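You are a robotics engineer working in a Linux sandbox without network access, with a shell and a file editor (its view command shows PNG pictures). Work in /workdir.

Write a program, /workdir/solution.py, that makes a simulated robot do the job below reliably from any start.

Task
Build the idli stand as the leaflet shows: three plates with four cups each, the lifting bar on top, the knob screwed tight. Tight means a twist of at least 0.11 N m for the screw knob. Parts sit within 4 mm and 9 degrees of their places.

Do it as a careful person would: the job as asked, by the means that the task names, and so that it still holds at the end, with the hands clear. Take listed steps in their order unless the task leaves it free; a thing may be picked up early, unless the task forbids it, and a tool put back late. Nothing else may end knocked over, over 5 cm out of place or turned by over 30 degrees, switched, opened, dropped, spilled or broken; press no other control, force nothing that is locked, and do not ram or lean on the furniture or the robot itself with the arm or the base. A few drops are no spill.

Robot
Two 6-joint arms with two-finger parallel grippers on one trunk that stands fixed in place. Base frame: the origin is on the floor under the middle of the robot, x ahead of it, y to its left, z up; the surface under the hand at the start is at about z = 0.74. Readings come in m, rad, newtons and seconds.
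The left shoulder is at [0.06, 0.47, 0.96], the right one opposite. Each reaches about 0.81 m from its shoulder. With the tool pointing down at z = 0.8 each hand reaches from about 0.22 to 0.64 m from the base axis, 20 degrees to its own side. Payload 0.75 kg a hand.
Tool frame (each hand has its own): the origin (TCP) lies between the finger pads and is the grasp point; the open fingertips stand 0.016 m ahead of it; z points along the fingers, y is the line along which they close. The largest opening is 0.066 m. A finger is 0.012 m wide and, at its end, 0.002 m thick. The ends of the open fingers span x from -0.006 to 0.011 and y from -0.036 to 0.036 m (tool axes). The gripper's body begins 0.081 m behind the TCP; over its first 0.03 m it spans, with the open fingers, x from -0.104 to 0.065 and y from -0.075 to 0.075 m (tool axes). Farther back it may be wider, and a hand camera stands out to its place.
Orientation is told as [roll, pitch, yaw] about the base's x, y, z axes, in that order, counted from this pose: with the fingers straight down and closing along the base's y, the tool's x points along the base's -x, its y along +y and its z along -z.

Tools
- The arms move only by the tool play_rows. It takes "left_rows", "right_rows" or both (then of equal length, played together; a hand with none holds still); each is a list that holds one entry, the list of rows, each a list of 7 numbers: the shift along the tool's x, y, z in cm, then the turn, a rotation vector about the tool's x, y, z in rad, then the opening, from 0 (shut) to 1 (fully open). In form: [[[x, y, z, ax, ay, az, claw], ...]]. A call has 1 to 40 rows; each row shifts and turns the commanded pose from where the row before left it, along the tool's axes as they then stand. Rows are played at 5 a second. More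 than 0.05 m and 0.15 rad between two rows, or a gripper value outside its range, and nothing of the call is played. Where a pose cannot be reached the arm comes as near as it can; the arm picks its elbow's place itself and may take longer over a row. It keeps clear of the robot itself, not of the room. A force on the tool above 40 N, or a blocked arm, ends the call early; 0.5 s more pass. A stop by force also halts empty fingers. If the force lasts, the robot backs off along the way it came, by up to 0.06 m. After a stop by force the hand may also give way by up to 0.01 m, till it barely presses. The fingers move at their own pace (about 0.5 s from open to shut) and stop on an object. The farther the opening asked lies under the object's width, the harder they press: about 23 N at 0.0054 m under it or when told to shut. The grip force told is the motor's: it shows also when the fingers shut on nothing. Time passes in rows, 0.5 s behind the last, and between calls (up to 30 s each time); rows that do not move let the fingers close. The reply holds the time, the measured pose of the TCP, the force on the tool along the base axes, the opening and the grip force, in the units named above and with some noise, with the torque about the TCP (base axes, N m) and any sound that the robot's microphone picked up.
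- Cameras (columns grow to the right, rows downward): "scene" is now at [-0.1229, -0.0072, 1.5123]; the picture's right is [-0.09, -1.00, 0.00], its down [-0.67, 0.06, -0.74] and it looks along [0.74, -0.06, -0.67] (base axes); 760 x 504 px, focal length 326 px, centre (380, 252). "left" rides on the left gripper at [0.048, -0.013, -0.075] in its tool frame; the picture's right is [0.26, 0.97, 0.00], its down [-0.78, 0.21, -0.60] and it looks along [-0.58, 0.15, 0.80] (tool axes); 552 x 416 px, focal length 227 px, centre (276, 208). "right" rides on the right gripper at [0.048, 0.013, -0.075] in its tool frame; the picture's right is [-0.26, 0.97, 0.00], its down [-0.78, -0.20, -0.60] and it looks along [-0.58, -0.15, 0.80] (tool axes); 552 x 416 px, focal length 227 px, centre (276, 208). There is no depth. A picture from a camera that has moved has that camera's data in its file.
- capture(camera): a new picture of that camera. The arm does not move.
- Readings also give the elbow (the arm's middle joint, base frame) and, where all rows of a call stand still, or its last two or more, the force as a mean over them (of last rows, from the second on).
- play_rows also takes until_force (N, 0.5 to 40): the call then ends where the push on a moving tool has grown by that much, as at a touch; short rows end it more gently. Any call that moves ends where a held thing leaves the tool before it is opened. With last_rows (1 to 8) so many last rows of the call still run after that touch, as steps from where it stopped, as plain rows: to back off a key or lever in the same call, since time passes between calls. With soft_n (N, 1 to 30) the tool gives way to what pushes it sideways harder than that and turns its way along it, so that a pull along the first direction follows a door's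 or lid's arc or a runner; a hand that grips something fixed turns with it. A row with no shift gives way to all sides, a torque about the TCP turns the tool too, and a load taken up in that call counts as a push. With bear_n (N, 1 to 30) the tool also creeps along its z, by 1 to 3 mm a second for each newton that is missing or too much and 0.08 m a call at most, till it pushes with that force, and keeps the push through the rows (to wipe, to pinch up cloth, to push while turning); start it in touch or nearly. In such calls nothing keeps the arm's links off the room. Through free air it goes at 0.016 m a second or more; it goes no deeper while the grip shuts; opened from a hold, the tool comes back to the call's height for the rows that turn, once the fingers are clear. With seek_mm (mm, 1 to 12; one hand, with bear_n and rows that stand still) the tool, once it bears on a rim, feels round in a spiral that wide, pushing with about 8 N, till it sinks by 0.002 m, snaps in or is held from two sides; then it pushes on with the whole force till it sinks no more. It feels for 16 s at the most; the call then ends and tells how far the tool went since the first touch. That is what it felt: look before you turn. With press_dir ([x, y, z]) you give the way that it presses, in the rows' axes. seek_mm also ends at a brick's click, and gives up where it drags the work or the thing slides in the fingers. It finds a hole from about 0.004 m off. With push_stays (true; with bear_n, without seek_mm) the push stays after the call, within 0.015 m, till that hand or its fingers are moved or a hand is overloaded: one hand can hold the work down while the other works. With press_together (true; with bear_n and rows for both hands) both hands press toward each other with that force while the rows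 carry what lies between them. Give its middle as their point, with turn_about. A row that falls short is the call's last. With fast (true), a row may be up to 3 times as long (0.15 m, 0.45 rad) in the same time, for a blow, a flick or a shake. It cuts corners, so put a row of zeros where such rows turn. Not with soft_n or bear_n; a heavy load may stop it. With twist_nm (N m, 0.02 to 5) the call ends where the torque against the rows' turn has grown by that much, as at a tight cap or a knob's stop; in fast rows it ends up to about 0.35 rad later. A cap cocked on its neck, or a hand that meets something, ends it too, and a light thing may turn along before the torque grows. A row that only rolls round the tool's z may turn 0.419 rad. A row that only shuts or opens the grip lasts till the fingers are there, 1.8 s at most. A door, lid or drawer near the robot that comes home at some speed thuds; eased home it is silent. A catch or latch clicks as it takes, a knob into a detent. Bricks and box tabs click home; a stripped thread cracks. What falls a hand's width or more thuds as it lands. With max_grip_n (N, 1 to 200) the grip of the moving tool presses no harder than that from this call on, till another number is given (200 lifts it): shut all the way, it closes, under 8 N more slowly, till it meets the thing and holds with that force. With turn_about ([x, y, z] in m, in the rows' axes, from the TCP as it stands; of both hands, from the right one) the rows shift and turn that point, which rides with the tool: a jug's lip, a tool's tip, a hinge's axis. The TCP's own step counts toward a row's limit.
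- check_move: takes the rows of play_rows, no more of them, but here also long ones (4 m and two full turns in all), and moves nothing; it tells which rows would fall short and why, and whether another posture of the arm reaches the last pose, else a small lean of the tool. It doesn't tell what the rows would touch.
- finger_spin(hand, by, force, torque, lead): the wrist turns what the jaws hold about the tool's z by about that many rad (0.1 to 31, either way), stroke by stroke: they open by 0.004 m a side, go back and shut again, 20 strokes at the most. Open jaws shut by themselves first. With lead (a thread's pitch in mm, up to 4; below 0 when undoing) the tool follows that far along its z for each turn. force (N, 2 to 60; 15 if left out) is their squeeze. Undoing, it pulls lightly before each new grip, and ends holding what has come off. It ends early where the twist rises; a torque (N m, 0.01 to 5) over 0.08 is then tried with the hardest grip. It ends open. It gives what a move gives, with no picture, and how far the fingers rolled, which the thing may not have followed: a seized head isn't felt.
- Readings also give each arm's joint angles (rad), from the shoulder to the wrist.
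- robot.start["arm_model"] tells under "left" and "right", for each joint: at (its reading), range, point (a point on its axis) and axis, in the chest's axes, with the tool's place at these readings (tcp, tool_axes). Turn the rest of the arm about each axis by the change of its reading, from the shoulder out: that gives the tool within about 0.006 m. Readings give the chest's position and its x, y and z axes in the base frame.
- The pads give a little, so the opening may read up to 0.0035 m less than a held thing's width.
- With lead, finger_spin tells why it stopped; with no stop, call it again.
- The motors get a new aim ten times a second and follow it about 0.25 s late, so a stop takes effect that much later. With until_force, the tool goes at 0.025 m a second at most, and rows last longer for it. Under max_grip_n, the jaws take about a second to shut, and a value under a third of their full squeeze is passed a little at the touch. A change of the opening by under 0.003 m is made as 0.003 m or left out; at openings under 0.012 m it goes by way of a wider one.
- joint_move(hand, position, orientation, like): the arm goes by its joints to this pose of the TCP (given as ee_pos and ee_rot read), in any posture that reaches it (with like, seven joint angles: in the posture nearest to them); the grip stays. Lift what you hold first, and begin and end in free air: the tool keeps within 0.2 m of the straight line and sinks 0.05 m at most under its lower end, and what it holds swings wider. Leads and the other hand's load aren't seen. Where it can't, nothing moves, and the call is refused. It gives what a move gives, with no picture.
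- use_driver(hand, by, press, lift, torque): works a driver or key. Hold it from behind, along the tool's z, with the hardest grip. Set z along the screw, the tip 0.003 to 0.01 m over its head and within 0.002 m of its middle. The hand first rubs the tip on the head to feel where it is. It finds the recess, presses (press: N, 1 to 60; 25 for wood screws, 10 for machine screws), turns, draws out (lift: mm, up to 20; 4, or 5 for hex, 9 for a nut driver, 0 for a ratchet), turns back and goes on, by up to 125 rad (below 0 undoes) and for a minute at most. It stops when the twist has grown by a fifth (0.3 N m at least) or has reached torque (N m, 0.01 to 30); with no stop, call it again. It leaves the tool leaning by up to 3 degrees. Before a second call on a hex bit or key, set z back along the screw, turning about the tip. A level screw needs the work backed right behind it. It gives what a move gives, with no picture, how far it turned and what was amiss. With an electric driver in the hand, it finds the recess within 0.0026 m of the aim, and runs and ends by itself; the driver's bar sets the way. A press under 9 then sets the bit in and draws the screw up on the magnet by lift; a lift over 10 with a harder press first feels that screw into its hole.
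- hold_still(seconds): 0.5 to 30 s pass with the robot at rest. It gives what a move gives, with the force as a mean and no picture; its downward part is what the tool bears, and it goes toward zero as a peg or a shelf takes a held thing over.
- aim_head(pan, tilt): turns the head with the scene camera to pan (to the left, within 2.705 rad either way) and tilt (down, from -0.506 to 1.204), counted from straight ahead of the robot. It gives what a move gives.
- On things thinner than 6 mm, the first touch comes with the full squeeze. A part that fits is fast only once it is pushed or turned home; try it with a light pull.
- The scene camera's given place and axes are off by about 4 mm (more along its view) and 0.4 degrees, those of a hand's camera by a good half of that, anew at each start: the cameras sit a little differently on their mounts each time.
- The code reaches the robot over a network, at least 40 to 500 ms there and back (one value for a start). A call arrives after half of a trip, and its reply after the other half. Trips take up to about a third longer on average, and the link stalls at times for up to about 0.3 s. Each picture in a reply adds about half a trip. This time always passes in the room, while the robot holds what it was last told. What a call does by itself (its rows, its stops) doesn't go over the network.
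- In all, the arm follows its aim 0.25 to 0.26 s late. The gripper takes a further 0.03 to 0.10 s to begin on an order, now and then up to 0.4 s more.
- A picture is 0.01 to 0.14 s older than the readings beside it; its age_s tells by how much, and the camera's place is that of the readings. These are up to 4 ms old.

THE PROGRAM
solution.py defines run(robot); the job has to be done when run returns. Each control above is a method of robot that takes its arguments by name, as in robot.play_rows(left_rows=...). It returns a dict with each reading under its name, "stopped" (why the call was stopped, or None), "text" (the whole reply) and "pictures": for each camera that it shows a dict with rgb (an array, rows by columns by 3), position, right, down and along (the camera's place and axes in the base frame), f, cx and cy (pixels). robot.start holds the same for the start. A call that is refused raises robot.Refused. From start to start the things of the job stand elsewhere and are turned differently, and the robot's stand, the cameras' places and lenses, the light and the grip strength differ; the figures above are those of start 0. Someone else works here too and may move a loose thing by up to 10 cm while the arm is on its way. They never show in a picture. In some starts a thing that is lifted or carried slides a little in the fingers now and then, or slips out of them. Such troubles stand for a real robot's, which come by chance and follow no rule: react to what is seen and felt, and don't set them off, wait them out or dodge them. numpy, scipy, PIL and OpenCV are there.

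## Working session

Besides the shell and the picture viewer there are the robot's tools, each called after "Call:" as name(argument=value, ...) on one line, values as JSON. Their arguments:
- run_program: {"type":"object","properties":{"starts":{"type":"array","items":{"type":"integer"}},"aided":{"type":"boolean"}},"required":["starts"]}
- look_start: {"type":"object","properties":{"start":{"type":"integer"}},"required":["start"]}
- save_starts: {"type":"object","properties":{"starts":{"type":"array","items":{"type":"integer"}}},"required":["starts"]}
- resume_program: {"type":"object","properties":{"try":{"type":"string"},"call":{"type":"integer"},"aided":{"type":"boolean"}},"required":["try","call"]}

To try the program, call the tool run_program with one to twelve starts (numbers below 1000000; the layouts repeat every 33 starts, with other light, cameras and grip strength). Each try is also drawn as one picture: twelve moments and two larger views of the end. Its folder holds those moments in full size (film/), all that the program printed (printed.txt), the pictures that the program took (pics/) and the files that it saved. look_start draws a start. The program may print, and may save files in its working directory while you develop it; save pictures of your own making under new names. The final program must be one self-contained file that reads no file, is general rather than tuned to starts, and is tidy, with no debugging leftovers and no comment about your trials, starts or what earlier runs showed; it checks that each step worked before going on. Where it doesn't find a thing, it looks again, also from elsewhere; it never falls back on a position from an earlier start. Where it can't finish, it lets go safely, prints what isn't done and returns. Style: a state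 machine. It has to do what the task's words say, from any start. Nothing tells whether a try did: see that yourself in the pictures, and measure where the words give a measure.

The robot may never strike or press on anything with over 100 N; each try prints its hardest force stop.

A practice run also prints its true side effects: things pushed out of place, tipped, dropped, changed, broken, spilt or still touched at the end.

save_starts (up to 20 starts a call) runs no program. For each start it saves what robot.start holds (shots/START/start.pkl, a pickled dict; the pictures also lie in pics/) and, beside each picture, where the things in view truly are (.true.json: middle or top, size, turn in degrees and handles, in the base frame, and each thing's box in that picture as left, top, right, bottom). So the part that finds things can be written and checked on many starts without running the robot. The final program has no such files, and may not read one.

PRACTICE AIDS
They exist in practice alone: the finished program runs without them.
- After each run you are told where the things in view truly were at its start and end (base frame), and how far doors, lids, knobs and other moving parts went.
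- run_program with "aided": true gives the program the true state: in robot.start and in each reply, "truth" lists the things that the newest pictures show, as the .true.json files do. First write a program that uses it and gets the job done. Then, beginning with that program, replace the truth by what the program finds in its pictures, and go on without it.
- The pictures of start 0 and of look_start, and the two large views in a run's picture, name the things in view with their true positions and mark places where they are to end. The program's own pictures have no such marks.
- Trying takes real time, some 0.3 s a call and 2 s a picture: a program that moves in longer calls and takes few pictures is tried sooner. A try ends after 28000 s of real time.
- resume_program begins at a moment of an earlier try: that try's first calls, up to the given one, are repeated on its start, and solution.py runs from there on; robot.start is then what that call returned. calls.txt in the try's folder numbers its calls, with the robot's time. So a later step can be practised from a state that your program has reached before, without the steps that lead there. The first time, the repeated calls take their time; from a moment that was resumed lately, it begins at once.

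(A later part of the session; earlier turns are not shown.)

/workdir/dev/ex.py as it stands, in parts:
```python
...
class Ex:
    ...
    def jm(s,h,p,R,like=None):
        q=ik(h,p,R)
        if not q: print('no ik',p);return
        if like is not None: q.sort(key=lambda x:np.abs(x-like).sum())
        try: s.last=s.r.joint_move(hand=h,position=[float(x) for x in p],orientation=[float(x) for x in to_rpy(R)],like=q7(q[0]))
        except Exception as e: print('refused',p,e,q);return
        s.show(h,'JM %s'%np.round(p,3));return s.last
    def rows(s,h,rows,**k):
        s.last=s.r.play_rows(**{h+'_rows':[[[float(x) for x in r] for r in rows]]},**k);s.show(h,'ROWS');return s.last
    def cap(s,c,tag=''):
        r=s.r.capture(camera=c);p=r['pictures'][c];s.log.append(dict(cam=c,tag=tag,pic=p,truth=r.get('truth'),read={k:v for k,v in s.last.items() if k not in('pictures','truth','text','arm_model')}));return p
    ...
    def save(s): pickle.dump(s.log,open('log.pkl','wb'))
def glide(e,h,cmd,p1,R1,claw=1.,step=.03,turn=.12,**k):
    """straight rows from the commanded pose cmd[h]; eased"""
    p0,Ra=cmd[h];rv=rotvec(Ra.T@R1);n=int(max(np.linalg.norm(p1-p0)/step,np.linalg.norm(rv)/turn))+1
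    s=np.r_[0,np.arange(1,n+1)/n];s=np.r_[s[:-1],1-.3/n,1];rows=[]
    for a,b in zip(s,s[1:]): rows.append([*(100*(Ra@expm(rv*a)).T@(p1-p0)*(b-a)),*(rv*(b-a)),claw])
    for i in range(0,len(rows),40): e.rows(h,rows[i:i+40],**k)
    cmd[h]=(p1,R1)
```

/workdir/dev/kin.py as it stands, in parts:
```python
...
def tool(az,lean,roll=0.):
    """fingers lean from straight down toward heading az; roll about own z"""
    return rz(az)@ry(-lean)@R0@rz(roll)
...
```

View /workdir/tmp/a.png

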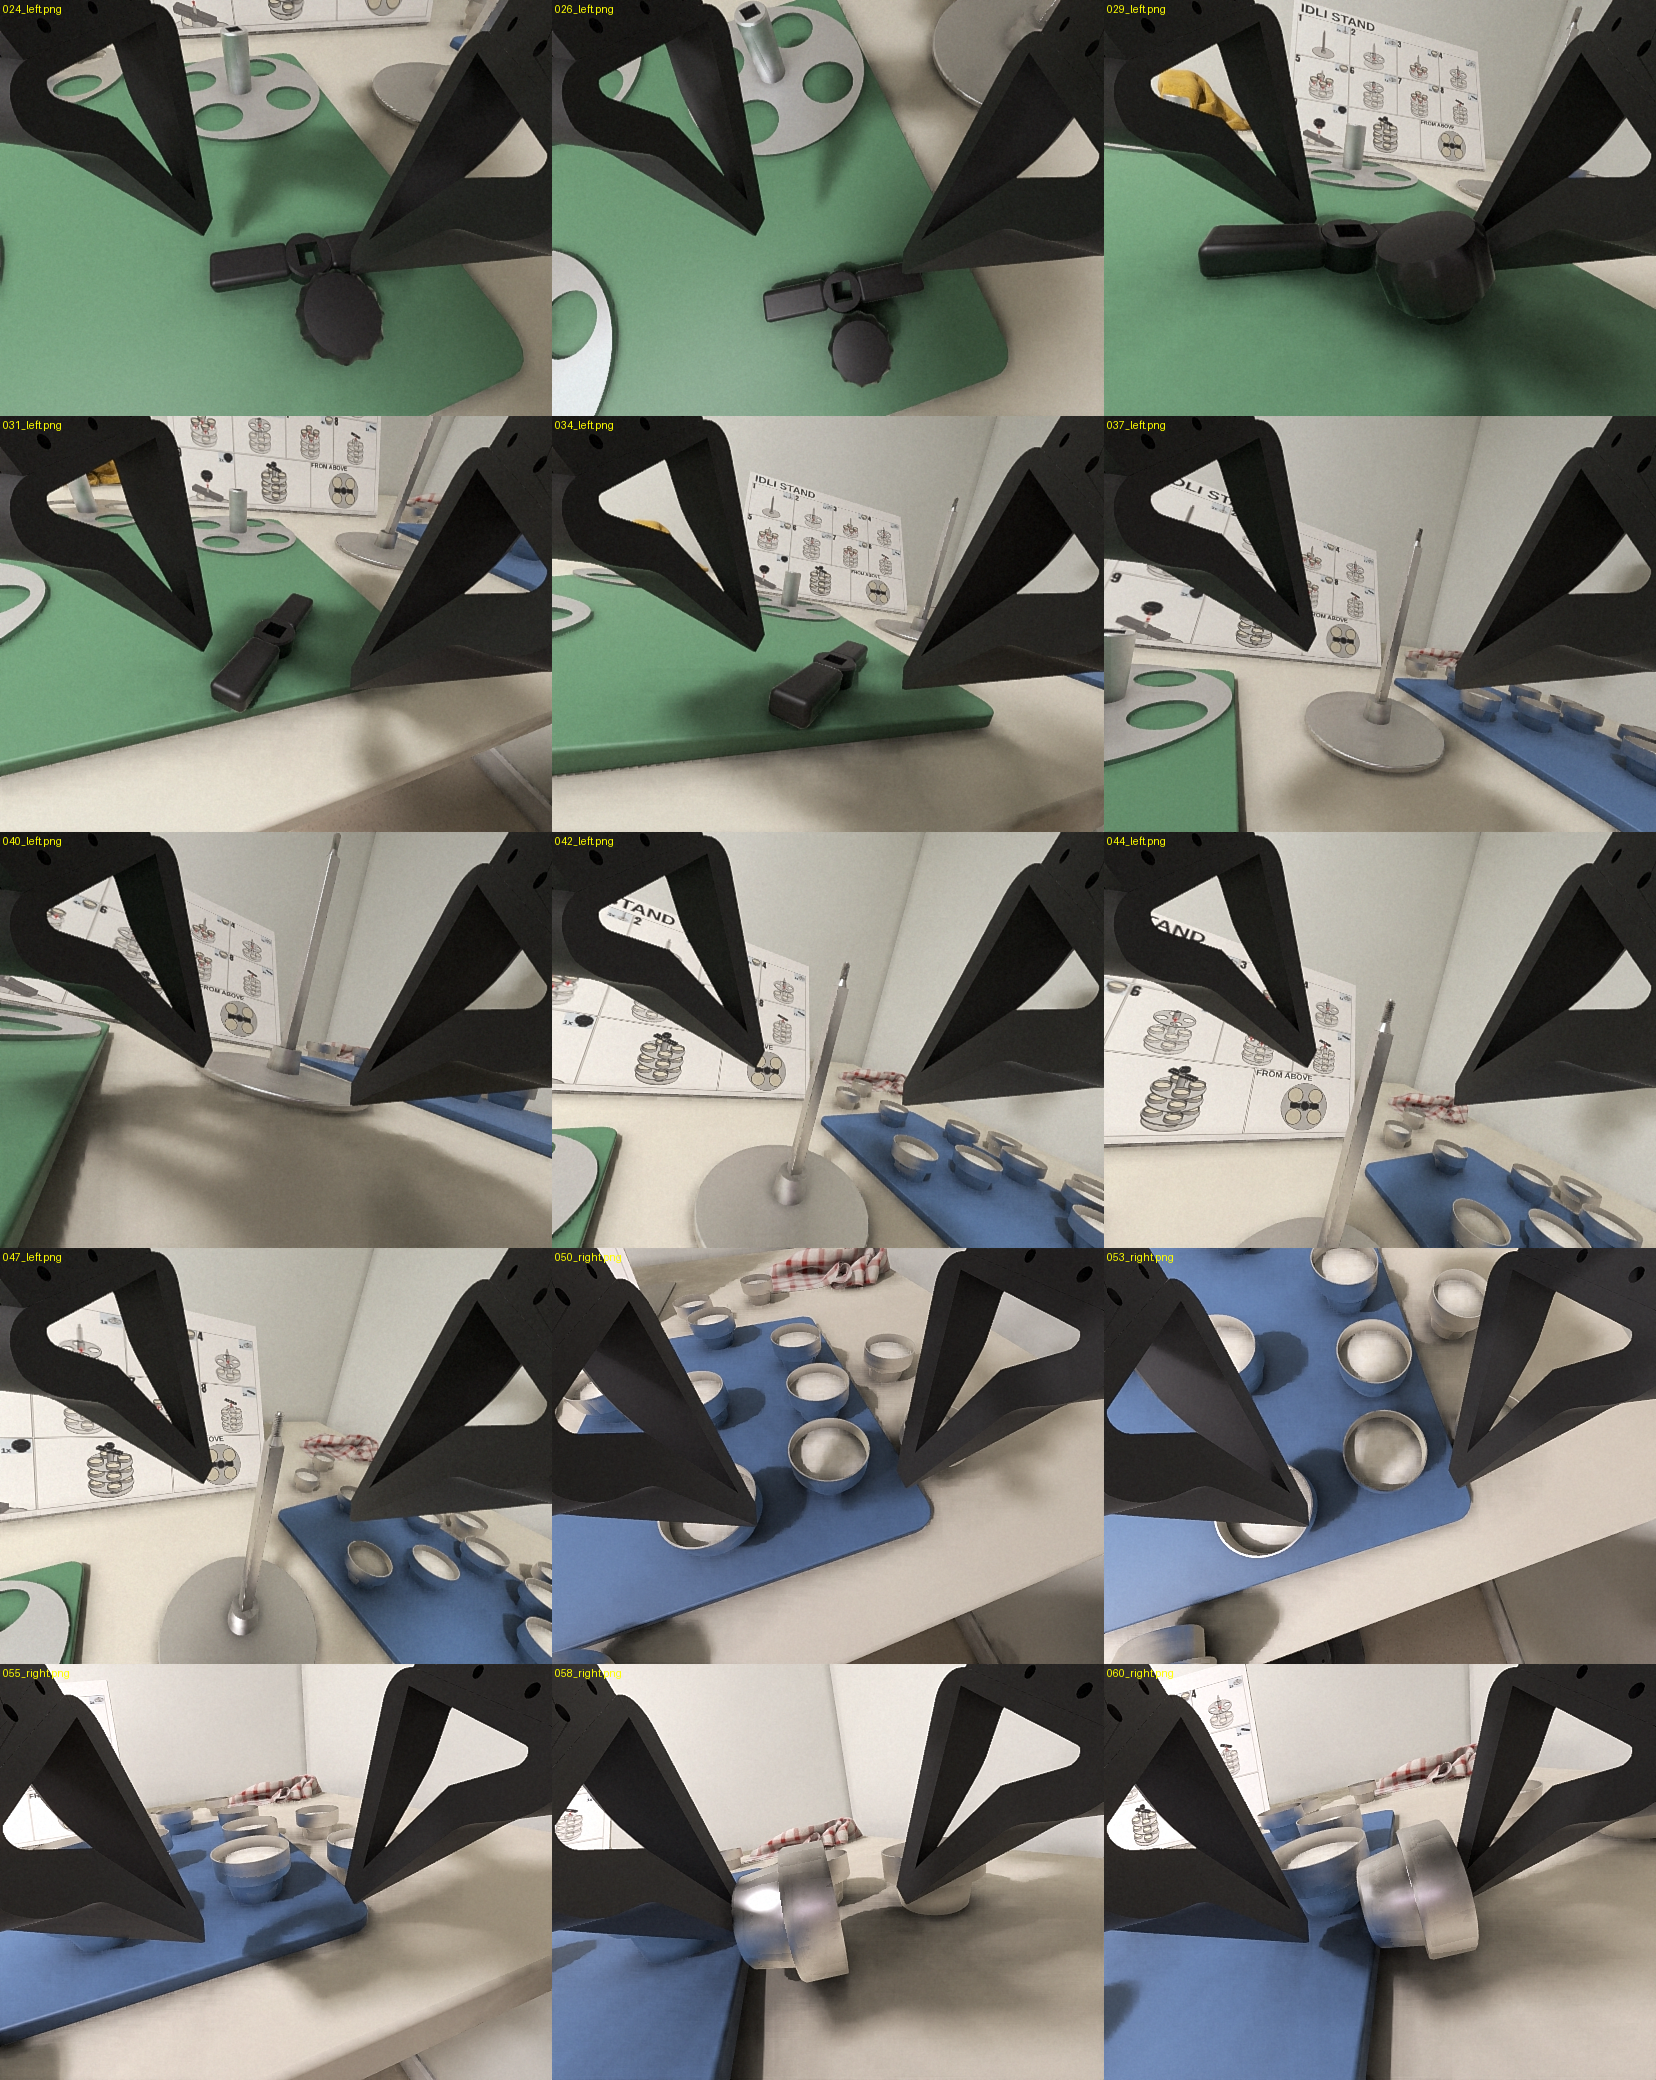

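```bash
cd /workdir && cat tmp/e1.py && python tmp/e2.py | cut -c1-220; cat > tmp/stat2.py <<'E'
import json,glob,numpy as np
for s in range(32):
    T={}
    for f in glob.glob(f'shots/{s}/pics/*.true.json'):
        for t in json.load(open(f))['things']: T[(t['name'],tuple(t['centre']))]=t
    C=[t for t in T.values() if t['name']=='idli cup'];S=[t for t in T.values() if t['name']=='idli stand']
    d=[np.hypot(t['centre'][0]-.06,t['centre'][1]+.47) for t in C];P=[t for t in T.values() if t['name']=='idli plate'];dp=[np.hypot(t['centre'][0]-.06,t['centre'][1]-.47) for t in P]
    X=np.array([t['centre'][:2] for t in C]);D=np.linalg.norm(X[:,None]-X,axis=2)+np.eye(len(X))
    print(s,len(C),'far',np.round(sorted(d)[-2:],2),'near %.2f'%min(d),'mind %.3f'%D.min(),'pl %.2f %.2f'%(min(dp),max(dp)),[t['tilt'] for t in P if t['tilt']],S[0]['foot_top_z'][0] if S else None,[(*t['centre'],t['tilt'],round(x,2)) for t,x in zip(C,map(float,d)) if t['tilt']>3])
E
python tmp/stat2.py
```

```text
import sys;sys.path[:0]=['dev','tmp']
from fit0 import *
rng=np.random.default_rng(0);OUT={}
for st in(12,23):
    L=pickle.load(open(f'runs/008_start{st}/log.pkl','rb'));PL=[t for t in L[0]['truth'] if t['name']=='idli plate'];out=[]
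    for i,l in enumerate(L[1:],1):
        h=l['cam'];v=V(l['pic']);nofingers(v);tcp=np.array(l['read'][h+'_ee_pos']);PT=[]
        for t in PL:
            C=np.array([*t['centre'][:2],.752]);R=rz(np.radians(t['yaw']));P,T=plate_pts((v.c-C)@R);PT.append((C+P@R.T,T@R.T))
        x,s,q,rms,pose,uv=campose(v,tcp,*cat(PT),rng);Q=q6(l['read'][h+'_joint angles'])
        out.append(dict(i=i,h=h,x=x,s=s,q=q,Q=Q,tcp=tcp,R=from_rpy(l['read'][h+'_ee_rot']),pose=pose))
        if st==12 and (l['tag']%3==0 or l['tag']<9): print(h[0],l['tag'],np.round(Q,2),np.round(x[:3]*1e3,1),np.round(np.degrees(x[3:]),1),'%.1f %.2f q%.2f'%(s[:3].max()*1e3,np.degrees(s[3:].max()),q))
    OUT[st]=out
pickle.dump(OUT,open('tmp/err.pkl','wb'))
12 left 45
    rot const rms 0.74 max 2.68 [-1.   2.1 -0.8]
    rot off rms 0.06 max 0.42 [-0.4 -0.1 -0.1  2.   1.9 -1.9]
    rot off+g rms 0.06 max 0.41 [-0.4 -0.  -0.   2.   1.9 -1.9  0.  -0.1 -0.   0.1]
    rot off+g+play rms 0.06 max 0.41 [-0.4 -0.  -0.   2.   1.9 -1.9  0.  -0.1  0.   0.2 -0.  -0. ]
    rot off+g+gain rms 0.06 max 0.40 [-0.4 -0.9 -0.9  2.   1.9 -1.9 -0.1  0.3 -0.3 -0.   0.1  1.   0.5 -0.2  0.1 -0. ]
    pos const+mount rms 1.84 max 5.74 [-0.4  2.6  3.9  1.6 -2.6  1.8]
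    pos off+mount rms 1.16 max 2.91 [-17.3  -2.8  -7.5  27.1  18.9   1.7  -2.6   0.9]
    pos off+mount+g+const rms 0.32 max 1.76 [-9.3 -6.8  2.2 30.6 33.   2.1 -2.5 -2.1  0.5 -0.7  5.9 -0.5  6.1  1.9 -1.3]
12 right 45
    rot const rms 0.89 max 2.21 [ 2.2  3.1 -4.9]
    rot off rms 0.14 max 0.34 [-0.2 -0.  -0.   0.7 -0.4  5.9]
    rot off+g rms 0.13 max 0.35 [-0.1  2.   2.   0.7 -0.5  5.9 -0.1 -0.8  0.   0.2]
    rot off+g+play rms 0.13 max 0.33 [-0.1  3.1  3.1  0.7 -0.4  5.9 -0.  -1.4  0.1  0.9 -0.  -0.3]
    rot off+g+gain rms 0.12 max 0.37 [-0.4  2.6  2.6  0.7 -0.5  5.9  0.9 -2.2  0.   0.7  0.3 -6.  -0.8 -0.  -0.1  0. ]
    pos const+mount rms 0.77 max 2.60 [ 0.7  0.6 -0.9  1.   1.5 -3.1]
    pos off+mount rms 0.29 max 0.78 [-2.8 -1.4  4.2 10.7 -8.3  1.2  1.4 -2.1]
    pos off+mount+g+const rms 0.25 max 0.78 [-1.5  1.5  5.  10.2 -9.2  1.2  1.4 -1.1 -0.1 -0.8  3.6  4.9  0.1 -1.2  1.3]
23 left 45
    rot const rms 0.41 max 0.89 [-1.4 -0.2  0.8]
    rot off rms 0.27 max 0.73 [-0.4 -0.  -0.   1.3 -0.9  0. ]
    rot off+g rms 0.25 max 0.69 [-0.4 -2.4 -2.4  1.3 -0.6 -0.  -0.1  1.4  0.4 -1.7]
    rot off+g+play rms 0.25 max 0.70 [-0.5 -2.5 -2.5  1.3 -0.6 -0.  -0.1  1.4  0.9 -1.6 -0.1 -0. ]
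    rot off+g+gain rms 0.23 max 0.55 [-0.4 -4.2 -4.2  1.3  0.7 -0.  -0.   2.2  2.8 -3.9 -0.   0.3  0.   1.1 -1.2 -0. ]
    pos const+mount rms 1.00 max 2.80 [-0.8  0.3 -0.4  0.9 -0.3 -3.2]
    pos off+mount rms 0.68 max 1.77 [-6.9 -1.9  5.1 21.6 -6.8  1.2 -0.6 -3.5]
    pos off+mount+g+const rms 0.26 max 0.79 [ -3.9  -0.   -4.   17.4 -15.2   1.2  -0.5  -0.1  -0.1   1.6  19.1   8.3  -2.4   2.    2.8]
23 right 45
    rot const rms 0.61 max 1.84 [ 0.4  0.5 -1.8]
    rot off rms 0.17 max 0.45 [ 0.9 -0.1 -0.1 -1.3  0.7  3.5]
    rot off+g rms 0.15 max 0.37 [ 0.7 -2.1 -2.1 -1.2  0.5  3.3  0.1  0.7  0.1  0.4]
    rot off+g+play rms 0.15 max 0.37 [ 0.7 -2.3 -2.3 -1.2 -8.4  3.3  0.1  0.8  0.1  0.3 -0.   8.9]
    rot off+g+gain rms 0.13 max 0.31 [ 0.1 -2.9 -2.9 -1.2  0.3  3.2 -0.7  2.2 -1.7  0.4  0.6  3.8  0.2 -1.1  0.4 -0. ]
    pos const+mount rms 1.14 max 3.59 [-0.6 -0.8  3.4  1.4  1.   1.9]
    pos off+mount rms 0.63 max 1.61 [  6.2  -0.3  -6.2 -25.6  11.1   1.6   0.9   0.6]
    pos off+mount+g+const rms 0.47 max 1.60 [ 10.   -1.2 -65.1 -25.1  14.3   1.6   1.1   1.5   0.1  15.   13.9  -6.6   2.4  -0.8   3.1]
0 12 far [0.67 0.7 ] near 0.32 mind 0.067 pl 0.37 0.61 [] 0.74 [(0.303, -0.21, 0.761, 63, 0.36)]
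1 12 far [0.61 0.7 ] near 0.27 mind 0.069 pl 0.31 0.53 [] 0.74 [(0.574, -0.38, 0.761, 63, 0.52)]
2 12 far [0.61 0.65] near 0.23 mind 0.081 pl 0.32 0.56 [] 0.74 [(0.284, -0.422, 0.76, 18, 0.23)]
3 12 far [0.59 0.68] near 0.27 mind 0.078 pl 0.31 0.53 [] 0.74 []
4 12 far [0.62 0.67] near 0.30 mind 0.080 pl 0.31 0.53 [] 0.74 []
5 12 far [0.62 0.71] near 0.30 mind 0.080 pl 0.37 0.60 [] 0.74 [(0.3, -0.298, 0.761, 63, 0.3)]
6 12 far [0.63 0.72] near 0.32 mind 0.070 pl 0.42 0.65 [6] 0.74 []
7 12 far [0.52 0.63] near 0.24 mind 0.080 pl 0.36 0.60 [] 0.74 []
8 12 far [0.56 0.65] near 0.28 mind 0.065 pl 0.31 0.53 [] 0.74 []
9 12 far [0.61 0.64] near 0.28 mind 0.073 pl 0.38 0.61 [] 0.74 [(0.302, -0.193, 0.761, 63, 0.37), (0.303, -0.29, 0.761, 63, 0.3)]
10 12 far [0.64 0.68] near 0.29 mind 0.071 pl 0.38 0.62 [] 0.74 []
11 12 far [0.62 0.63] near 0.26 mind 0.080 pl 0.29 0.53 [] 0.74 [(0.624, -0.216, 0.761, 63, 0.62), (0.588, -0.382, 0.761, 63, 0.54)]
12 12 far [0.56 0.65] near 0.27 mind 0.074 pl 0.31 0.53 [] 0.74 []
13 12 far [0.67 0.68] near 0.30 mind 0.076 pl 0.33 0.60 [] 0.74 [(0.662, -0.172, 0.761, 21, 0.67), (0.67, -0.388, 0.761, 63, 0.62)]
14 12 far [0.59 0.67] near 0.25 mind 0.073 pl 0.32 0.56 [] 0.74 [(0.613, -0.271, 0.76, 19, 0.59)]
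15 12 far [0.68 0.7 ] near 0.34 mind 0.065 pl 0.41 0.64 [] 0.74 []
16 12 far [0.61 0.69] near 0.23 mind 0.065 pl 0.26 0.53 [] 0.74 [(0.624, -0.229, 0.761, 63, 0.61)]
17 12 far [0.62 0.65] near 0.25 mind 0.079 pl 0.31 0.54 [] 0.74 [(0.615, -0.13, 0.761, 63, 0.65), (0.597, -0.374, 0.76, 17, 0.55)]
18 12 far [0.64 0.72] near 0.33 mind 0.079 pl 0.36 0.62 [] 0.74 [(0.373, -0.37, 0.76, 20, 0.33)]
19 12 far [0.68 0.71] near 0.33 mind 0.074 pl 0.35 0.58 [] 0.74 []
20 12 far [0.57 0.64] near 0.25 mind 0.064 pl 0.33 0.55 [] 0.74 [(0.613, -0.156, 0.76, 20, 0.64), (0.614, -0.356, 0.76, 18, 0.57)]
21 12 far [0.68 0.69] near 0.33 mind 0.074 pl 0.37 0.63 [7] 0.74 []
22 12 far [0.53 0.66] near 0.22 mind 0.081 pl 0.32 0.57 [] 0.74 []
23 12 far [0.66 0.68] near 0.33 mind 0.080 pl 0.42 0.65 [] 0.74 []
24 12 far [0.6  0.68] near 0.26 mind 0.078 pl 0.28 0.53 [] 0.74 []
25 12 far [0.62 0.65] near 0.27 mind 0.080 pl 0.27 0.56 [] 0.74 [(0.317, -0.38, 0.761, 63, 0.27), (0.586, -0.088, 0.76, 19, 0.65)]
26 12 far [0.69 0.72] near 0.32 mind 0.071 pl 0.39 0.65 [] 0.74 [(0.353, -0.217, 0.761, 63, 0.39), (0.352, -0.342, 0.761, 63, 0.32)]
27 12 far [0.71 0.73] near 0.38 mind 0.080 pl 0.35 0.61 [] 0.74 [(0.357, -0.176, 0.761, 63, 0.42), (0.723, -0.216, 0.761, 63, 0.71)]
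28 12 far [0.55 0.65] near 0.25 mind 0.075 pl 0.29 0.52 [7] 0.74 [(0.589, -0.09, 0.761, 21, 0.65)]
29 12 far [0.68 0.69] near 0.28 mind 0.079 pl 0.31 0.58 [] 0.74 []
30 12 far [0.61 0.66] near 0.30 mind 0.073 pl 0.31 0.53 [7] 0.74 []
31 12 far [0.57 0.7 ] near 0.25 mind 0.074 pl 0.29 0.53 [] 0.74 []
```

```bash
cd /workdir
python - <<'E'
import pickle,cv2,numpy as np
ims=[]
for s in (1,4,6,7,9,11):
    L=pickle.load(open(f'runs/006_start{s}/log.pkl','rb'));p=[l for l in L if l['cam']=='scene'][0]['pic'];f=p['f']
    m=p['rgb'][:,:,::-1];w=int(f*.72);c=(int(380-f*.0),int(252+f*.0));m=m[c[1]-int(f*.32):c[1]+int(f*.27),c[0]-w:c[0]+w];ims.append(cv2.resize(m,(940,385),interpolation=cv2.INTER_CUBIC))
cv2.imwrite('tmp/a.png',np.vstack([np.hstack(ims[i:i+2]) for i in (0,2,4)]))
E
```

```text
(no output)
```

View /workdir/tmp/a.png

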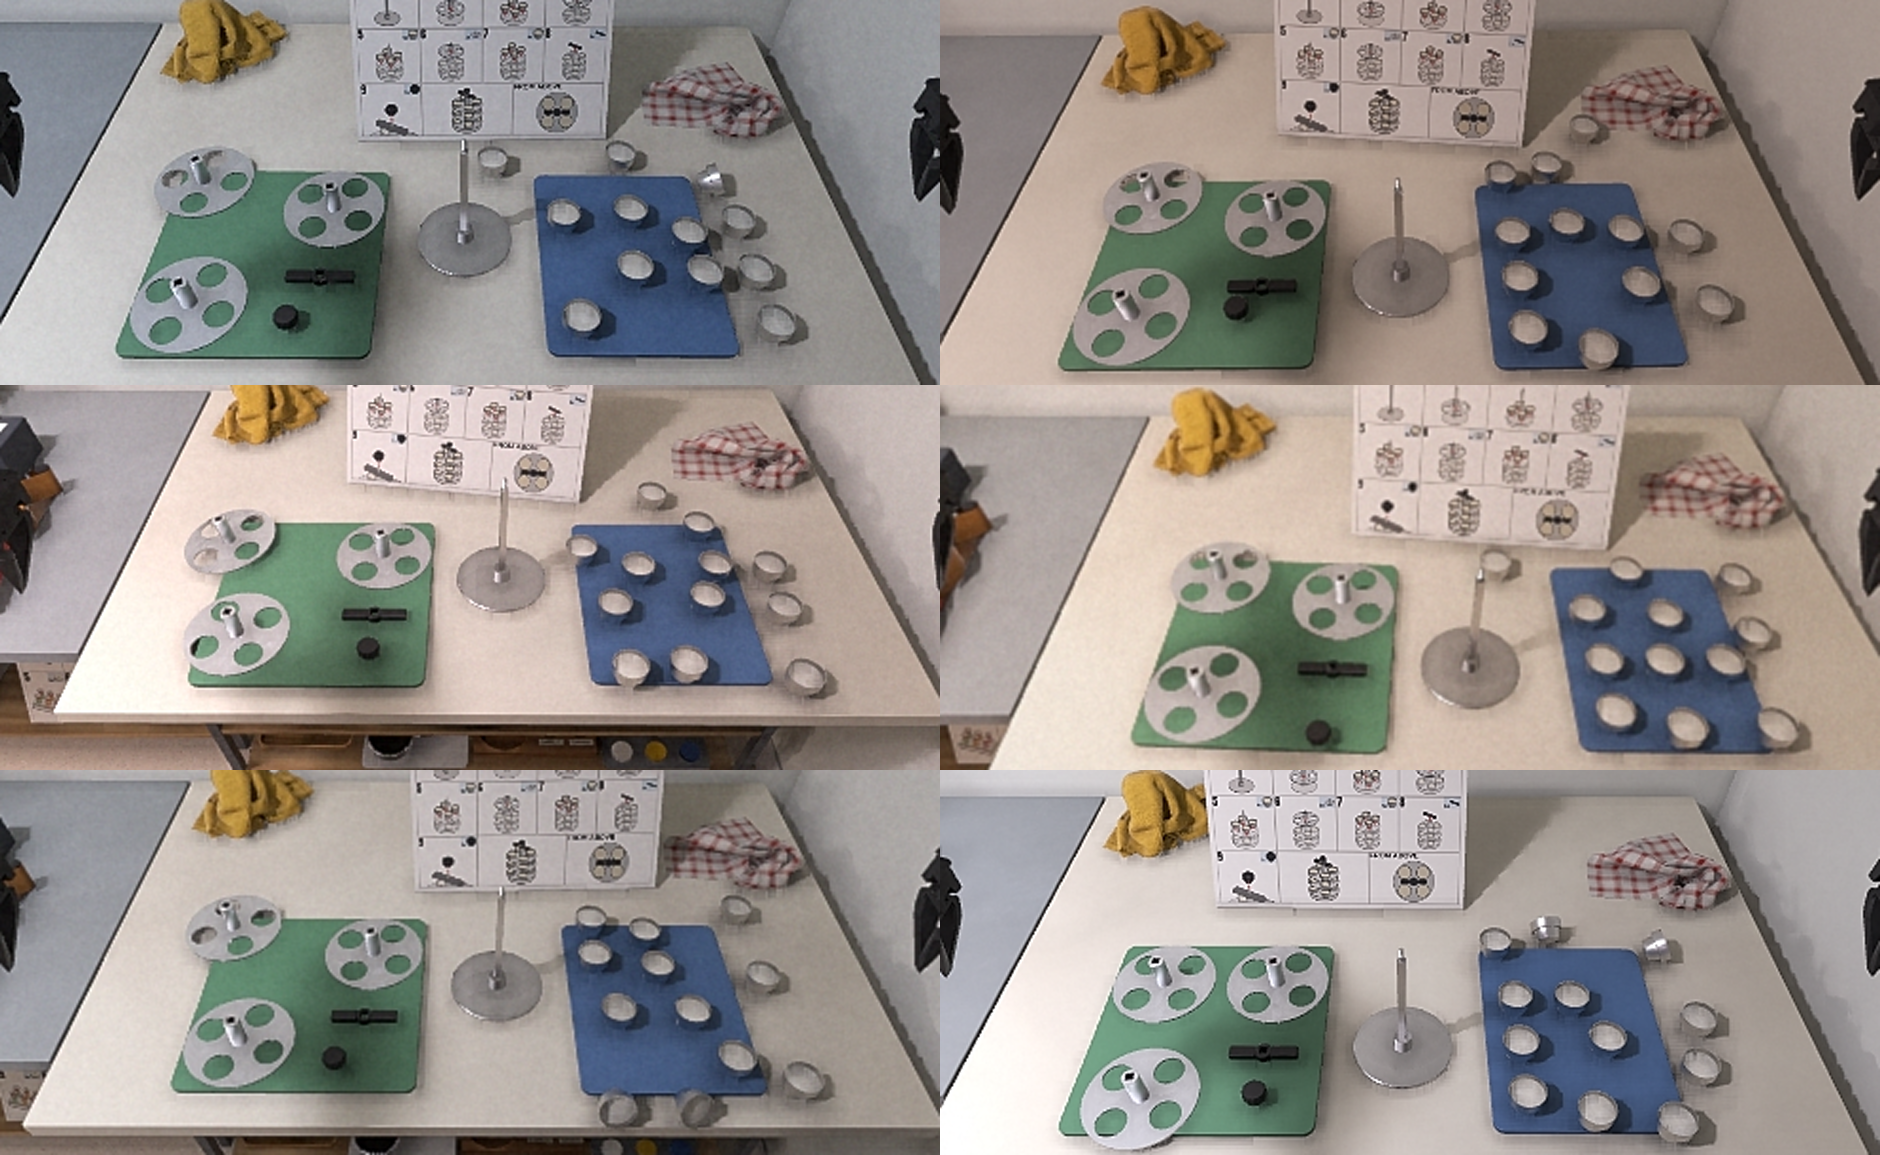

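```bash
cd /workdir && P=runs/005_start0/pics && python - <<'E'
from PIL import Image
import numpy as np
P='runs/005_start0/pics/'
def z(f,b,sc,g=1):
    m=Image.open(P+f).convert('RGB').rotate(180).crop(b);m=m.resize((m.width*sc,m.height*sc),Image.BICUBIC);return Image.fromarray((255*(np.array(m)/255.)**g).astype('uint8'))
r=[[z('029_left.png',(85,195,405,335),3,.5),z('024_left.png',(200,220,400,372),3,.5)],[z('034_left.png',(205,215,335,320),4,.5),z('031_left.png',(200,170,325,300),4,.5),z('058_right.png',(170,165,310,325),3)],[z('040_left.png',(195,200,380,290),4),z('044_left.png',(255,155,305,245),5),z('047_left.png',(255,155,300,225),7),z('040_left.png',(315,0,350,50),9)]]
W=Image.new('RGB',(1640,1440));y=0
for row in r:
    x=0
    for m in row: W.paste(m,(x,y));x+=m.width+3
    y+=max(m.height for m in row)+3
W.crop((0,0,1640,y)).save('tmp/a.png')
E
```

```text
(no output)
```

View /workdir/tmp/a.png

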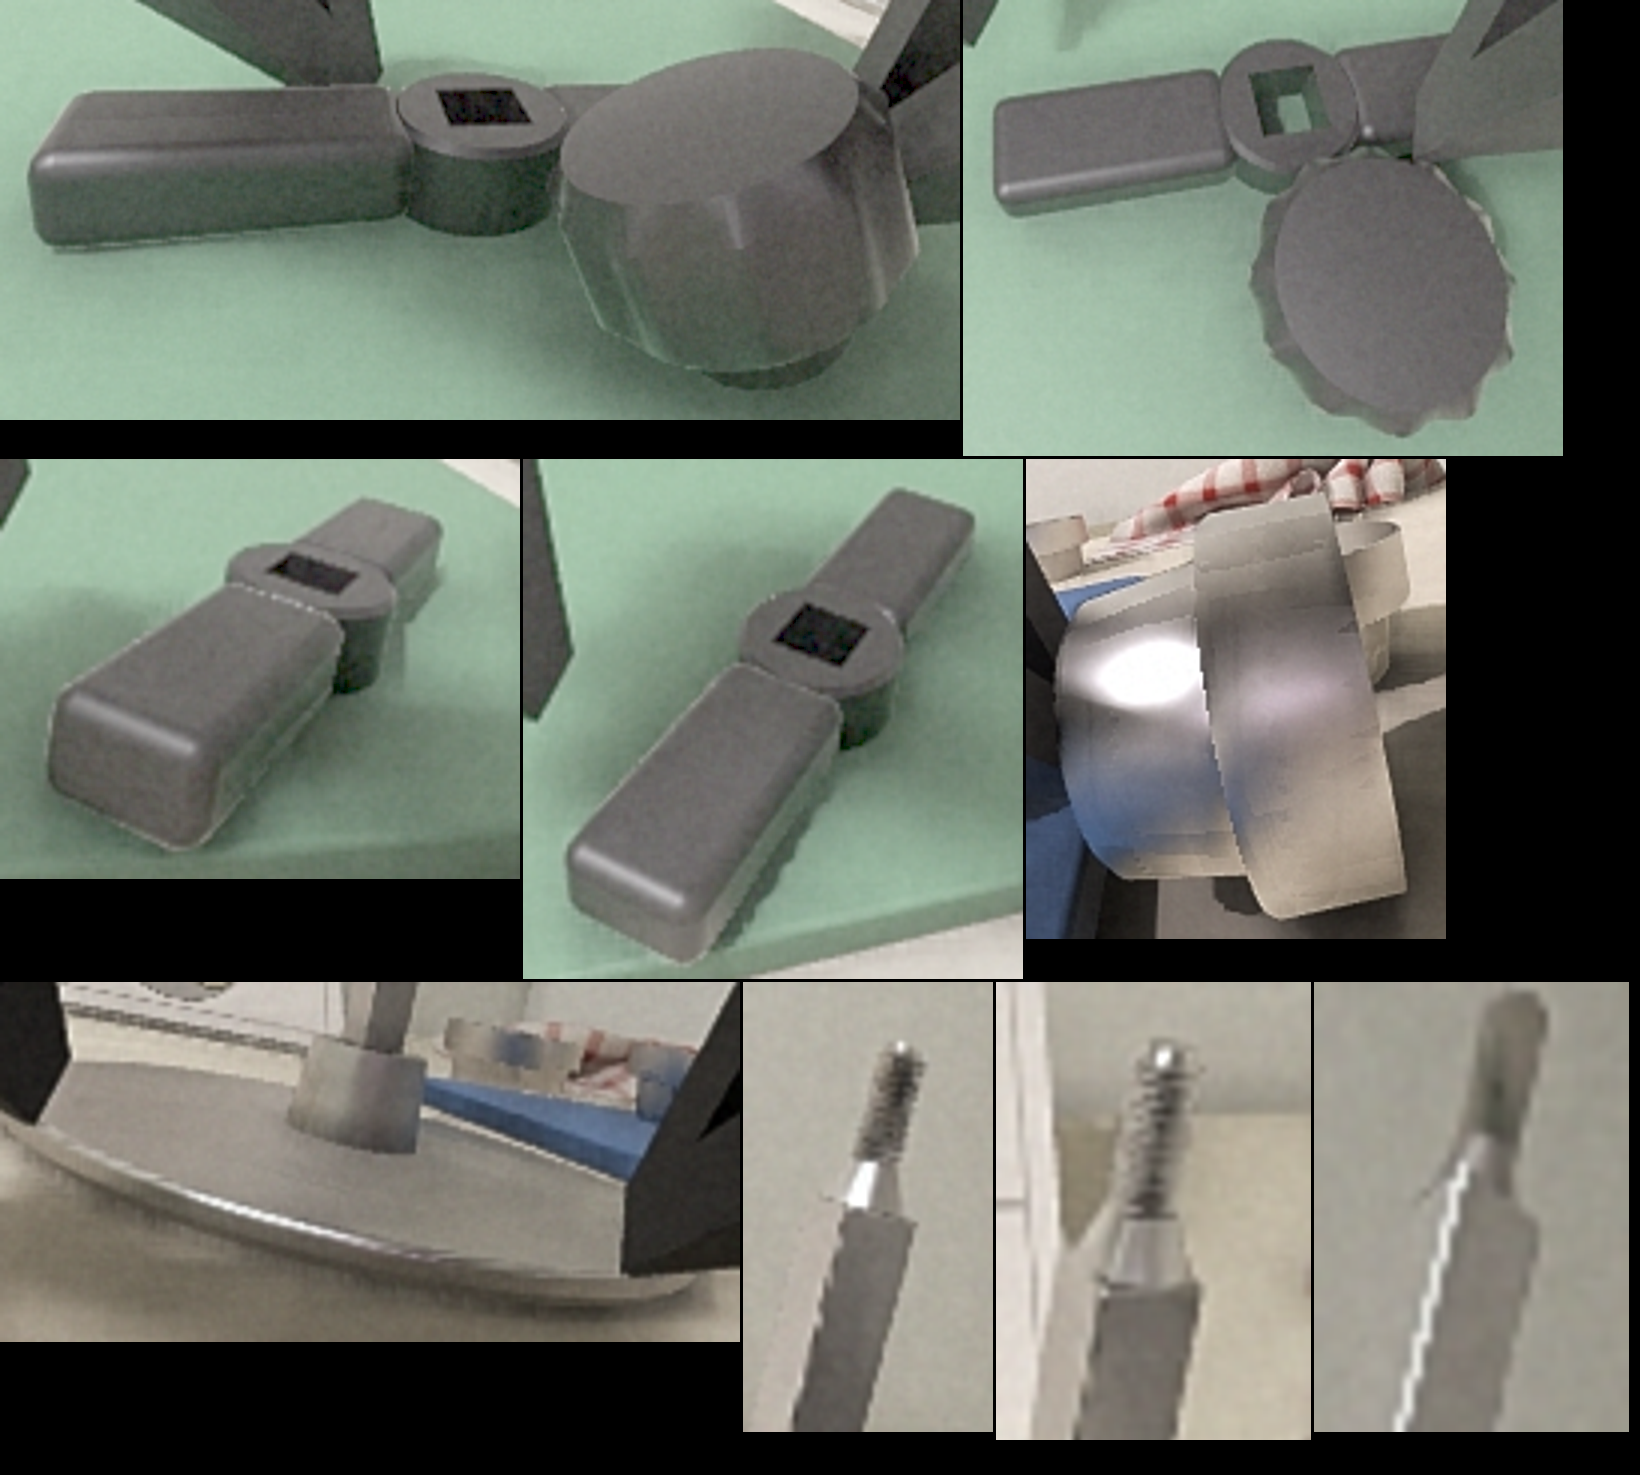

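```bash
cd /workdir && python - <<'E'
import pickle,numpy as np,cv2
L=pickle.load(open('runs/005_start0/log.pkl','rb'))
ims=[]
for i in (10,20,22):
    print(i,L[i]['read']['left_finger_gap'],L[i]['pic']['f'],L[i]['pic']['cx'],L[i]['pic']['cy'])
    m=(255*(L[i]['pic']['rgb'][::-1,::-1,::-1]/255.)**.5).astype(np.uint8)[:300];m=cv2.resize(m,None,fx=1.5,fy=1.5,interpolation=cv2.INTER_CUBIC)
    for x in range(0,552,50): cv2.line(m,(int(x*1.5),0),(int(x*1.5),450),(255,128,0),1);cv2.putText(m,str(x),(int(x*1.5)+2,445),0,.4,(0,0,255))
    for y in range(0,300,50): cv2.line(m,(0,int(y*1.5)),(828,int(y*1.5)),(255,128,0),1);cv2.putText(m,str(y),(2,int(y*1.5)+12),0,.4,(0,0,255))
    ims.append(m)
s=L[21]['pic']['rgb'][:,:,::-1];print(L[21]['read']['left_ee_pos'],L[21]['read']['left_ee_rot'],L[23]['read']['left_ee_rot'])
t=np.hstack([cv2.resize((255*(L[k]['pic']['rgb'][100:280,190:355,::-1]/255.)**.5).astype(np.uint8),(414,450),interpolation=cv2.INTER_CUBIC) for k in(21,23)])
cv2.imwrite('tmp/a.png',np.vstack([np.hstack(ims[:2]),np.hstack([ims[2],t])]))
E
```

```text
10 0.066 227.2 276.0 208.0
20 0.066 227.2 276.0 208.0
22 0.066 227.2 276.0 208.0
[0.3484, 0.1199, 1.0192] [-0.002, -0.991, -1.574] [-0.003, -0.993, -1.572]
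```

View /workdir/tmp/a.png

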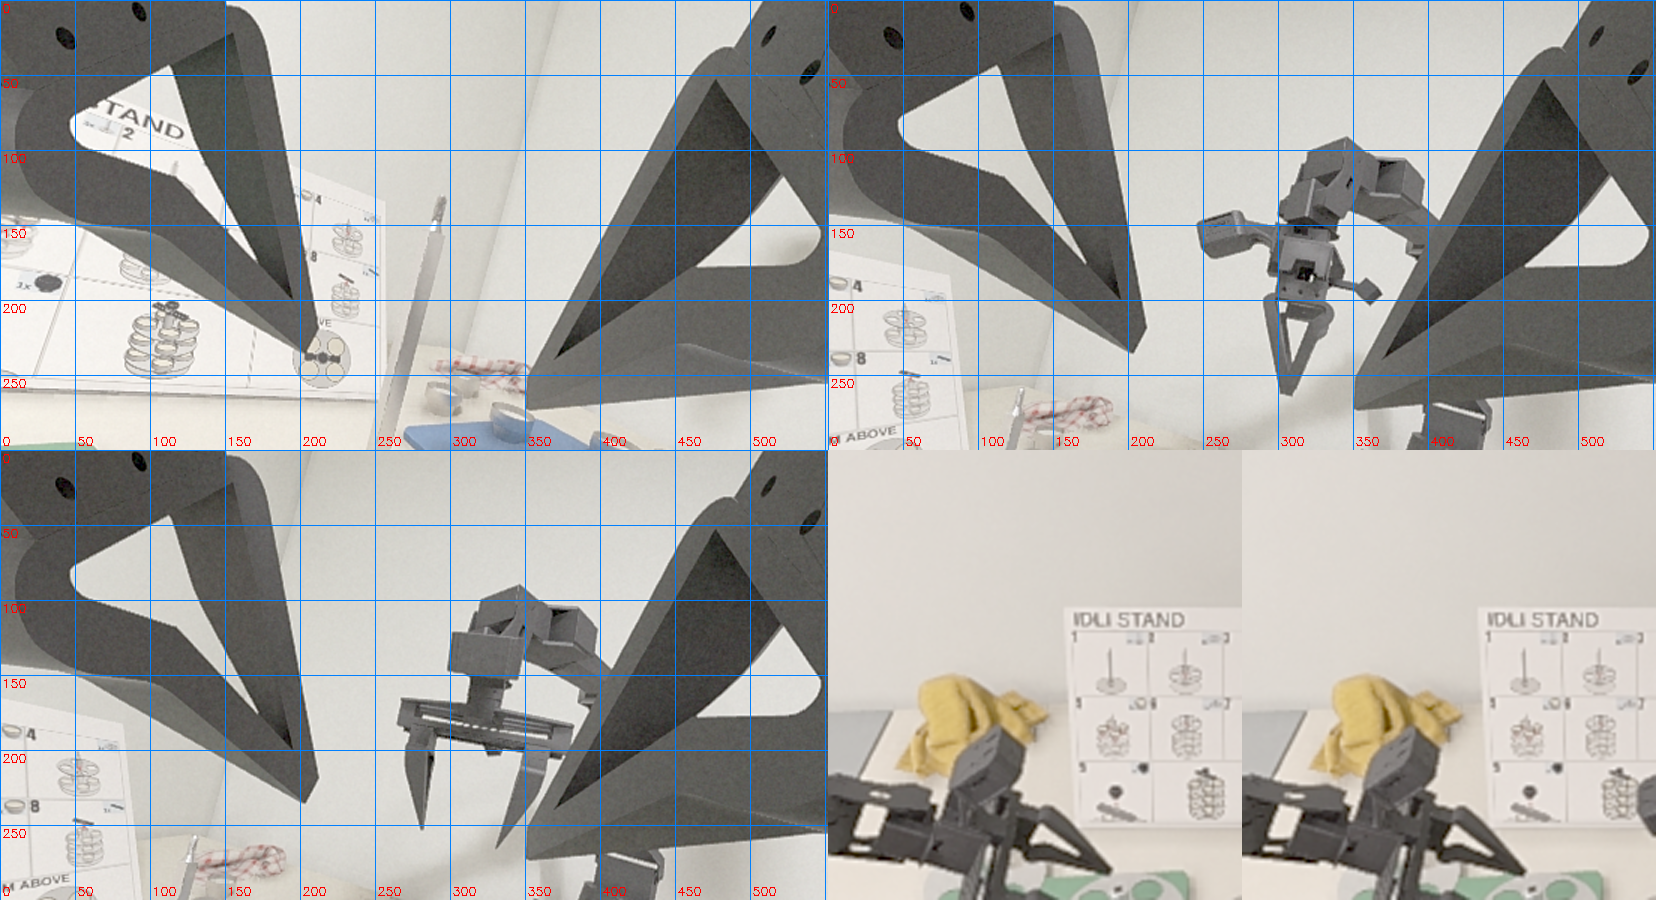

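```bash
cd /workdir && cat > solution.py <<'E'
import sys,os,pickle,time
sys.path.insert(0,'/workdir/dev')
from ex import *
def run(robot):
    e=Ex(robot);sh=e.show;e.show=lambda *a:None
    e.rows('left',[[1,0,-3,0,0,0,1]]*3)
    T=robot.start['truth'];S=[t for t in T if t['name']=='idli stand'][0];c=np.array(S['centre'][:2])
    e.jm('left',[.45,.45,1.12],tool(0,1.7));e.jm('right',[.45,-.35,1.12],tool(.2,1.7))
    for h in('left','right'):
        for g in(1,.5,0,1):
            e.rows(h,[[0,0,0,0,0,0,g]]*3);e.cap(h,'gap')
    e.jm('right',[.36,-.10,1.03],tool(0,0));e.jm('left',[.36,.03,1.09],tool(-np.pi/2,1.1));e.cap('left','side')
    e.jm('right',[.36,-.10,1.03],tool(np.pi/2,0));e.cap('left','front')
    e.jm('left',[.27,.45,1.08],tool(0,0))
    az=np.arctan2(c[1]+.47,c[0]-.06);R=tool(az,1.05);P=np.r_[c,.83];d=np.array([np.cos(az),np.sin(az),0])
    e.jm('right',P-.1*d+[0,0,.12],R);cmd={'right':(P-.1*d+[0,0,.12],R)};e.cap('right','post')
    glide(e,'right',cmd,P-.06*d+[0,0,.06],R);e.cap('right','post')
    glide(e,'right',cmd,P-.04*d,R);e.cap('right','post');e.show=sh
    glide(e,'right',cmd,P,R);e.cap('right','post');print(robot.hold_still(seconds=1)['text'])
    e.rows('right',[[0,0,0,0,0,0,0]]*4);e.cap('right','held')
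    glide(e,'right',cmd,P+[0,0,.05],R,claw=0,step=.01);print(robot.hold_still(seconds=1)['text']);e.cap('right','held');print(e.log[-1]['truth'][:1])
    W=np.array([c[0]-.13,c[1]-.02,.83]);R2=tool(az+.6,1.05)
    glide(e,'right',cmd,W+[0,0,.05],R2,claw=0,step=.01);e.cap('right','held')
    glide(e,'right',cmd,W,R2,claw=0,step=.005);print(robot.hold_still(seconds=1)['text'])
    e.rows('right',[[0,0,0,0,0,0,1]]*4);glide(e,'right',cmd,W-.07*R2[:,2],R2);e.cap('right','post')
    glide(e,'right',cmd,W-.07*R2[:,2]+[0,0,.1],R2);e.cap('right','post');e.jm('right',[.27,-.45,1.08],tool(0,0));robot.aim_head(pan=0,tilt=.85);e.cap('scene')
    e.save()
E
```

```text
(no output)
```

Call:
run_program(starts=[4], aided=true)

```text
start 4: the program ran to its end; ended at 63 s after 51 calls; force stops 0; side effects: none; picture: runs/009_start4/film.png
truly, at the start (base frame, m): idli stand middle [0.417, 0.012, 0.841], turned 171.0 degrees; idli plate middle [0.567, 0.402, 0.774], turned 99.0 degrees; idli cup middle [0.308, -0.151, 0.765], turned -89.0 degrees; idli cup middle [0.28, -0.236, 0.765], turned -163.0 degrees; idli cup middle [0.484, -0.23, 0.765], turned -176.0 degrees; idli cup middle [0.388, -0.15, 0.765], turned -89.0 degrees; idli plate middle [0.523, 0.204, 0.774], turned -79.0 degrees; idli cup middle [0.376, -0.313, 0.765], turned 168.0 degrees; idli cup middle [0.469, -0.404, 0.756], turned 79.0 degrees; idli cup middle [0.468, -0.149, 0.765], turned -89.0 degrees; idli cup middle [0.352, -0.407, 0.756], turned -14.0 degrees; idli plate middle [0.351, 0.376, 0.774], turned -68.0 degrees; idli cup middle [0.47, -0.313, 0.765], turned -89.0 degrees; idli cup middle [0.586, -0.144, 0.765], turned 170.0 degrees; idli cup middle [0.615, -0.221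, 0.756], turned 102.0 degrees; idli cup middle [0.706, -0.299, 0.756], turned -169.0 degrees
truly, at the end (base frame, m): idli stand middle [0.258, 0.006, 0.841], turned -180.0 degrees; idli plate middle [0.567, 0.402, 0.774], turned 99.0 degrees; idli cup middle [0.308, -0.151, 0.765], turned -89.0 degrees; idli cup middle [0.28, -0.236, 0.765], turned -163.0 degrees; idli cup middle [0.484, -0.23, 0.765], turned -176.0 degrees; idli cup middle [0.388, -0.15, 0.765], turned -89.0 degrees; idli plate middle [0.523, 0.204, 0.774], turned -79.0 degrees; idli cup middle [0.376, -0.313, 0.765], turned 168.0 degrees; idli cup middle [0.469, -0.404, 0.756], turned 79.0 degrees; idli cup middle [0.468, -0.149, 0.765], turned -89.0 degrees; idli cup middle [0.352, -0.407, 0.756], turned -14.0 degrees; idli plate middle [0.351, 0.376, 0.774], turned -68.0 degrees; idli cup middle [0.47, -0.313, 0.765], turned -89.0 degrees; idli cup middle [0.586, -0.144, 0.765], turned 170.0 degrees; idli cup middle [0.615, -0.221, 0.756], turned 102.0 degrees; idli cup middle [0.706, -0.299, 0.756], turned -169.0 degrees

left_ft_force: [1.5, -0.5, -0.3]
left_mean force: [2.06, -0.34, 0.22]
left_wrist_torque: [-0.05, -0.04, 0.0]
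left_finger_gap: 0.066
left_grip_force: 0.0
left_joint angles: [0.096, -0.468, 0.0, 1.97, 0.002, 1.663, 0.087]
left_elbow: [-0.022, 0.478, 1.2548]
right_ee_pos: [0.4113, 0.0015, 0.8288]
right_ee_rot: [-0.01, -0.953, 0.944]
right_ft_force: [2.7, 2.5, -13.7]
right_mean force: [3.15, 3.64, -13.08]
right_wrist_torque: [0.03, -0.07, 0.06]
right_finger_gap: 0.0097
right_grip_force: 32.1
right_joint angles: [0.93, 0.628, 0.0, 1.782, -0.007, -0.22, -0.003]
right_elbow: [0.1941, -0.2902, 1.1678]
chest position: [-0.0, -0.0, 0.9599]
chest axes: [[1.0, 0.0, -0.0001], [0.0, 1.0, 0.0], [0.0001, 0.0, 1.0]]
head pan, tilt: [-0.079, 0.915]
[{'name': 'idli stand', 'centre': [0.406, 0.011, 0.846], 'size': [0.14, 0.14, 0.202], 'yaw': 142.0, 'tilt': 4, 'foot_top_z': [0.738, 0.953]}]
ROWS right 48.3 [0.2826, -0.0149, 0.8414] [0.049, -0.976, 1.496] F [3.9, 4.6, -12.9] T [-0.19, -0.14, -0.1] gap 0.0097 32.0 None
ROWS right 51.4 [0.2802, -0.0081, 0.8287] [-0.032, -1.042, 1.586] F [-5.7, 0.7, 5.5] T [-0.2, -0.41, 0.04] gap 0.0099 32.1 None
clock: 53.0
left_ee_pos: [0.2709, 0.4496, 1.0753]
left_ee_rot: [0.002, 0.023, -0.007]
left_ft_force: [2.0, -0.5, 0.4]
left_mean force: [1.41, -0.1, 0.1]
left_wrist_torque: [-0.01, -0.03, 0.0]
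left_finger_gap: 0.066
left_grip_force: 0.0
left_joint angles: [0.094, -0.469, 0.0, 1.972, 0.0, 1.663, 0.087]
left_elbow: [-0.0219, 0.478, 1.2541]
right_ee_pos: [0.2802, -0.0078, 0.8285]
right_ee_rot: [-0.032, -1.042, 1.586]
right_ft_force: [-4.9, 1.2, 3.9]
right_mean force: [-4.89, 0.36, 4.68]
right_wrist_torque: [-0.2, -0.37, 0.03]
right_finger_gap: 0.0099
right_grip_force: 32.2
right_joint angles: [0.929, 0.545, 0.0, 2.053, -0.979, -0.653, 0.503]
right_elbow: [0.1839, -0.3051, 1.1859]
chest position: [-0.0002, 0.0001, 0.9599]
chest axes: [[1.0, 0.0, 0.0001], [0.0, 1.0, -0.0001], [-0.0001, 0.0001, 1.0]]
head pan, tilt: [-0.079, 0.915]
ROWS right 54.8 [0.284, -0.0095, 0.8261] [0.008, -1.042, 1.531] F [-1.3, -1.8, 1.4] T [0.13, 0.02, 0.04] gap 0.0657 0.0 None
ROWS right 56.2 [0.2827, -0.0694, 0.8476] [0.038, -1.018, 1.501] F [3.2, 2.9, -3.3] T [-0.1, -0.04, -0.09] gap 0.0657 0.0 None
ROWS right 57.9 [0.2816, -0.0708, 0.9447] [0.057, -1.014, 1.485] F [-0.1, -1.3, -2.4] T [0.08, 0.1, 0.08] gap 0.0657 0.2 None
JM [ 0.27 -0.45  1.08] right 61.3 [0.2706, -0.4496, 1.0713] [-0.005, 0.031, 0.0] F [0.3, 0.5, -2.8] T [-0.02, -0.13, -0.02] gap 0.0657 0.0 None
```

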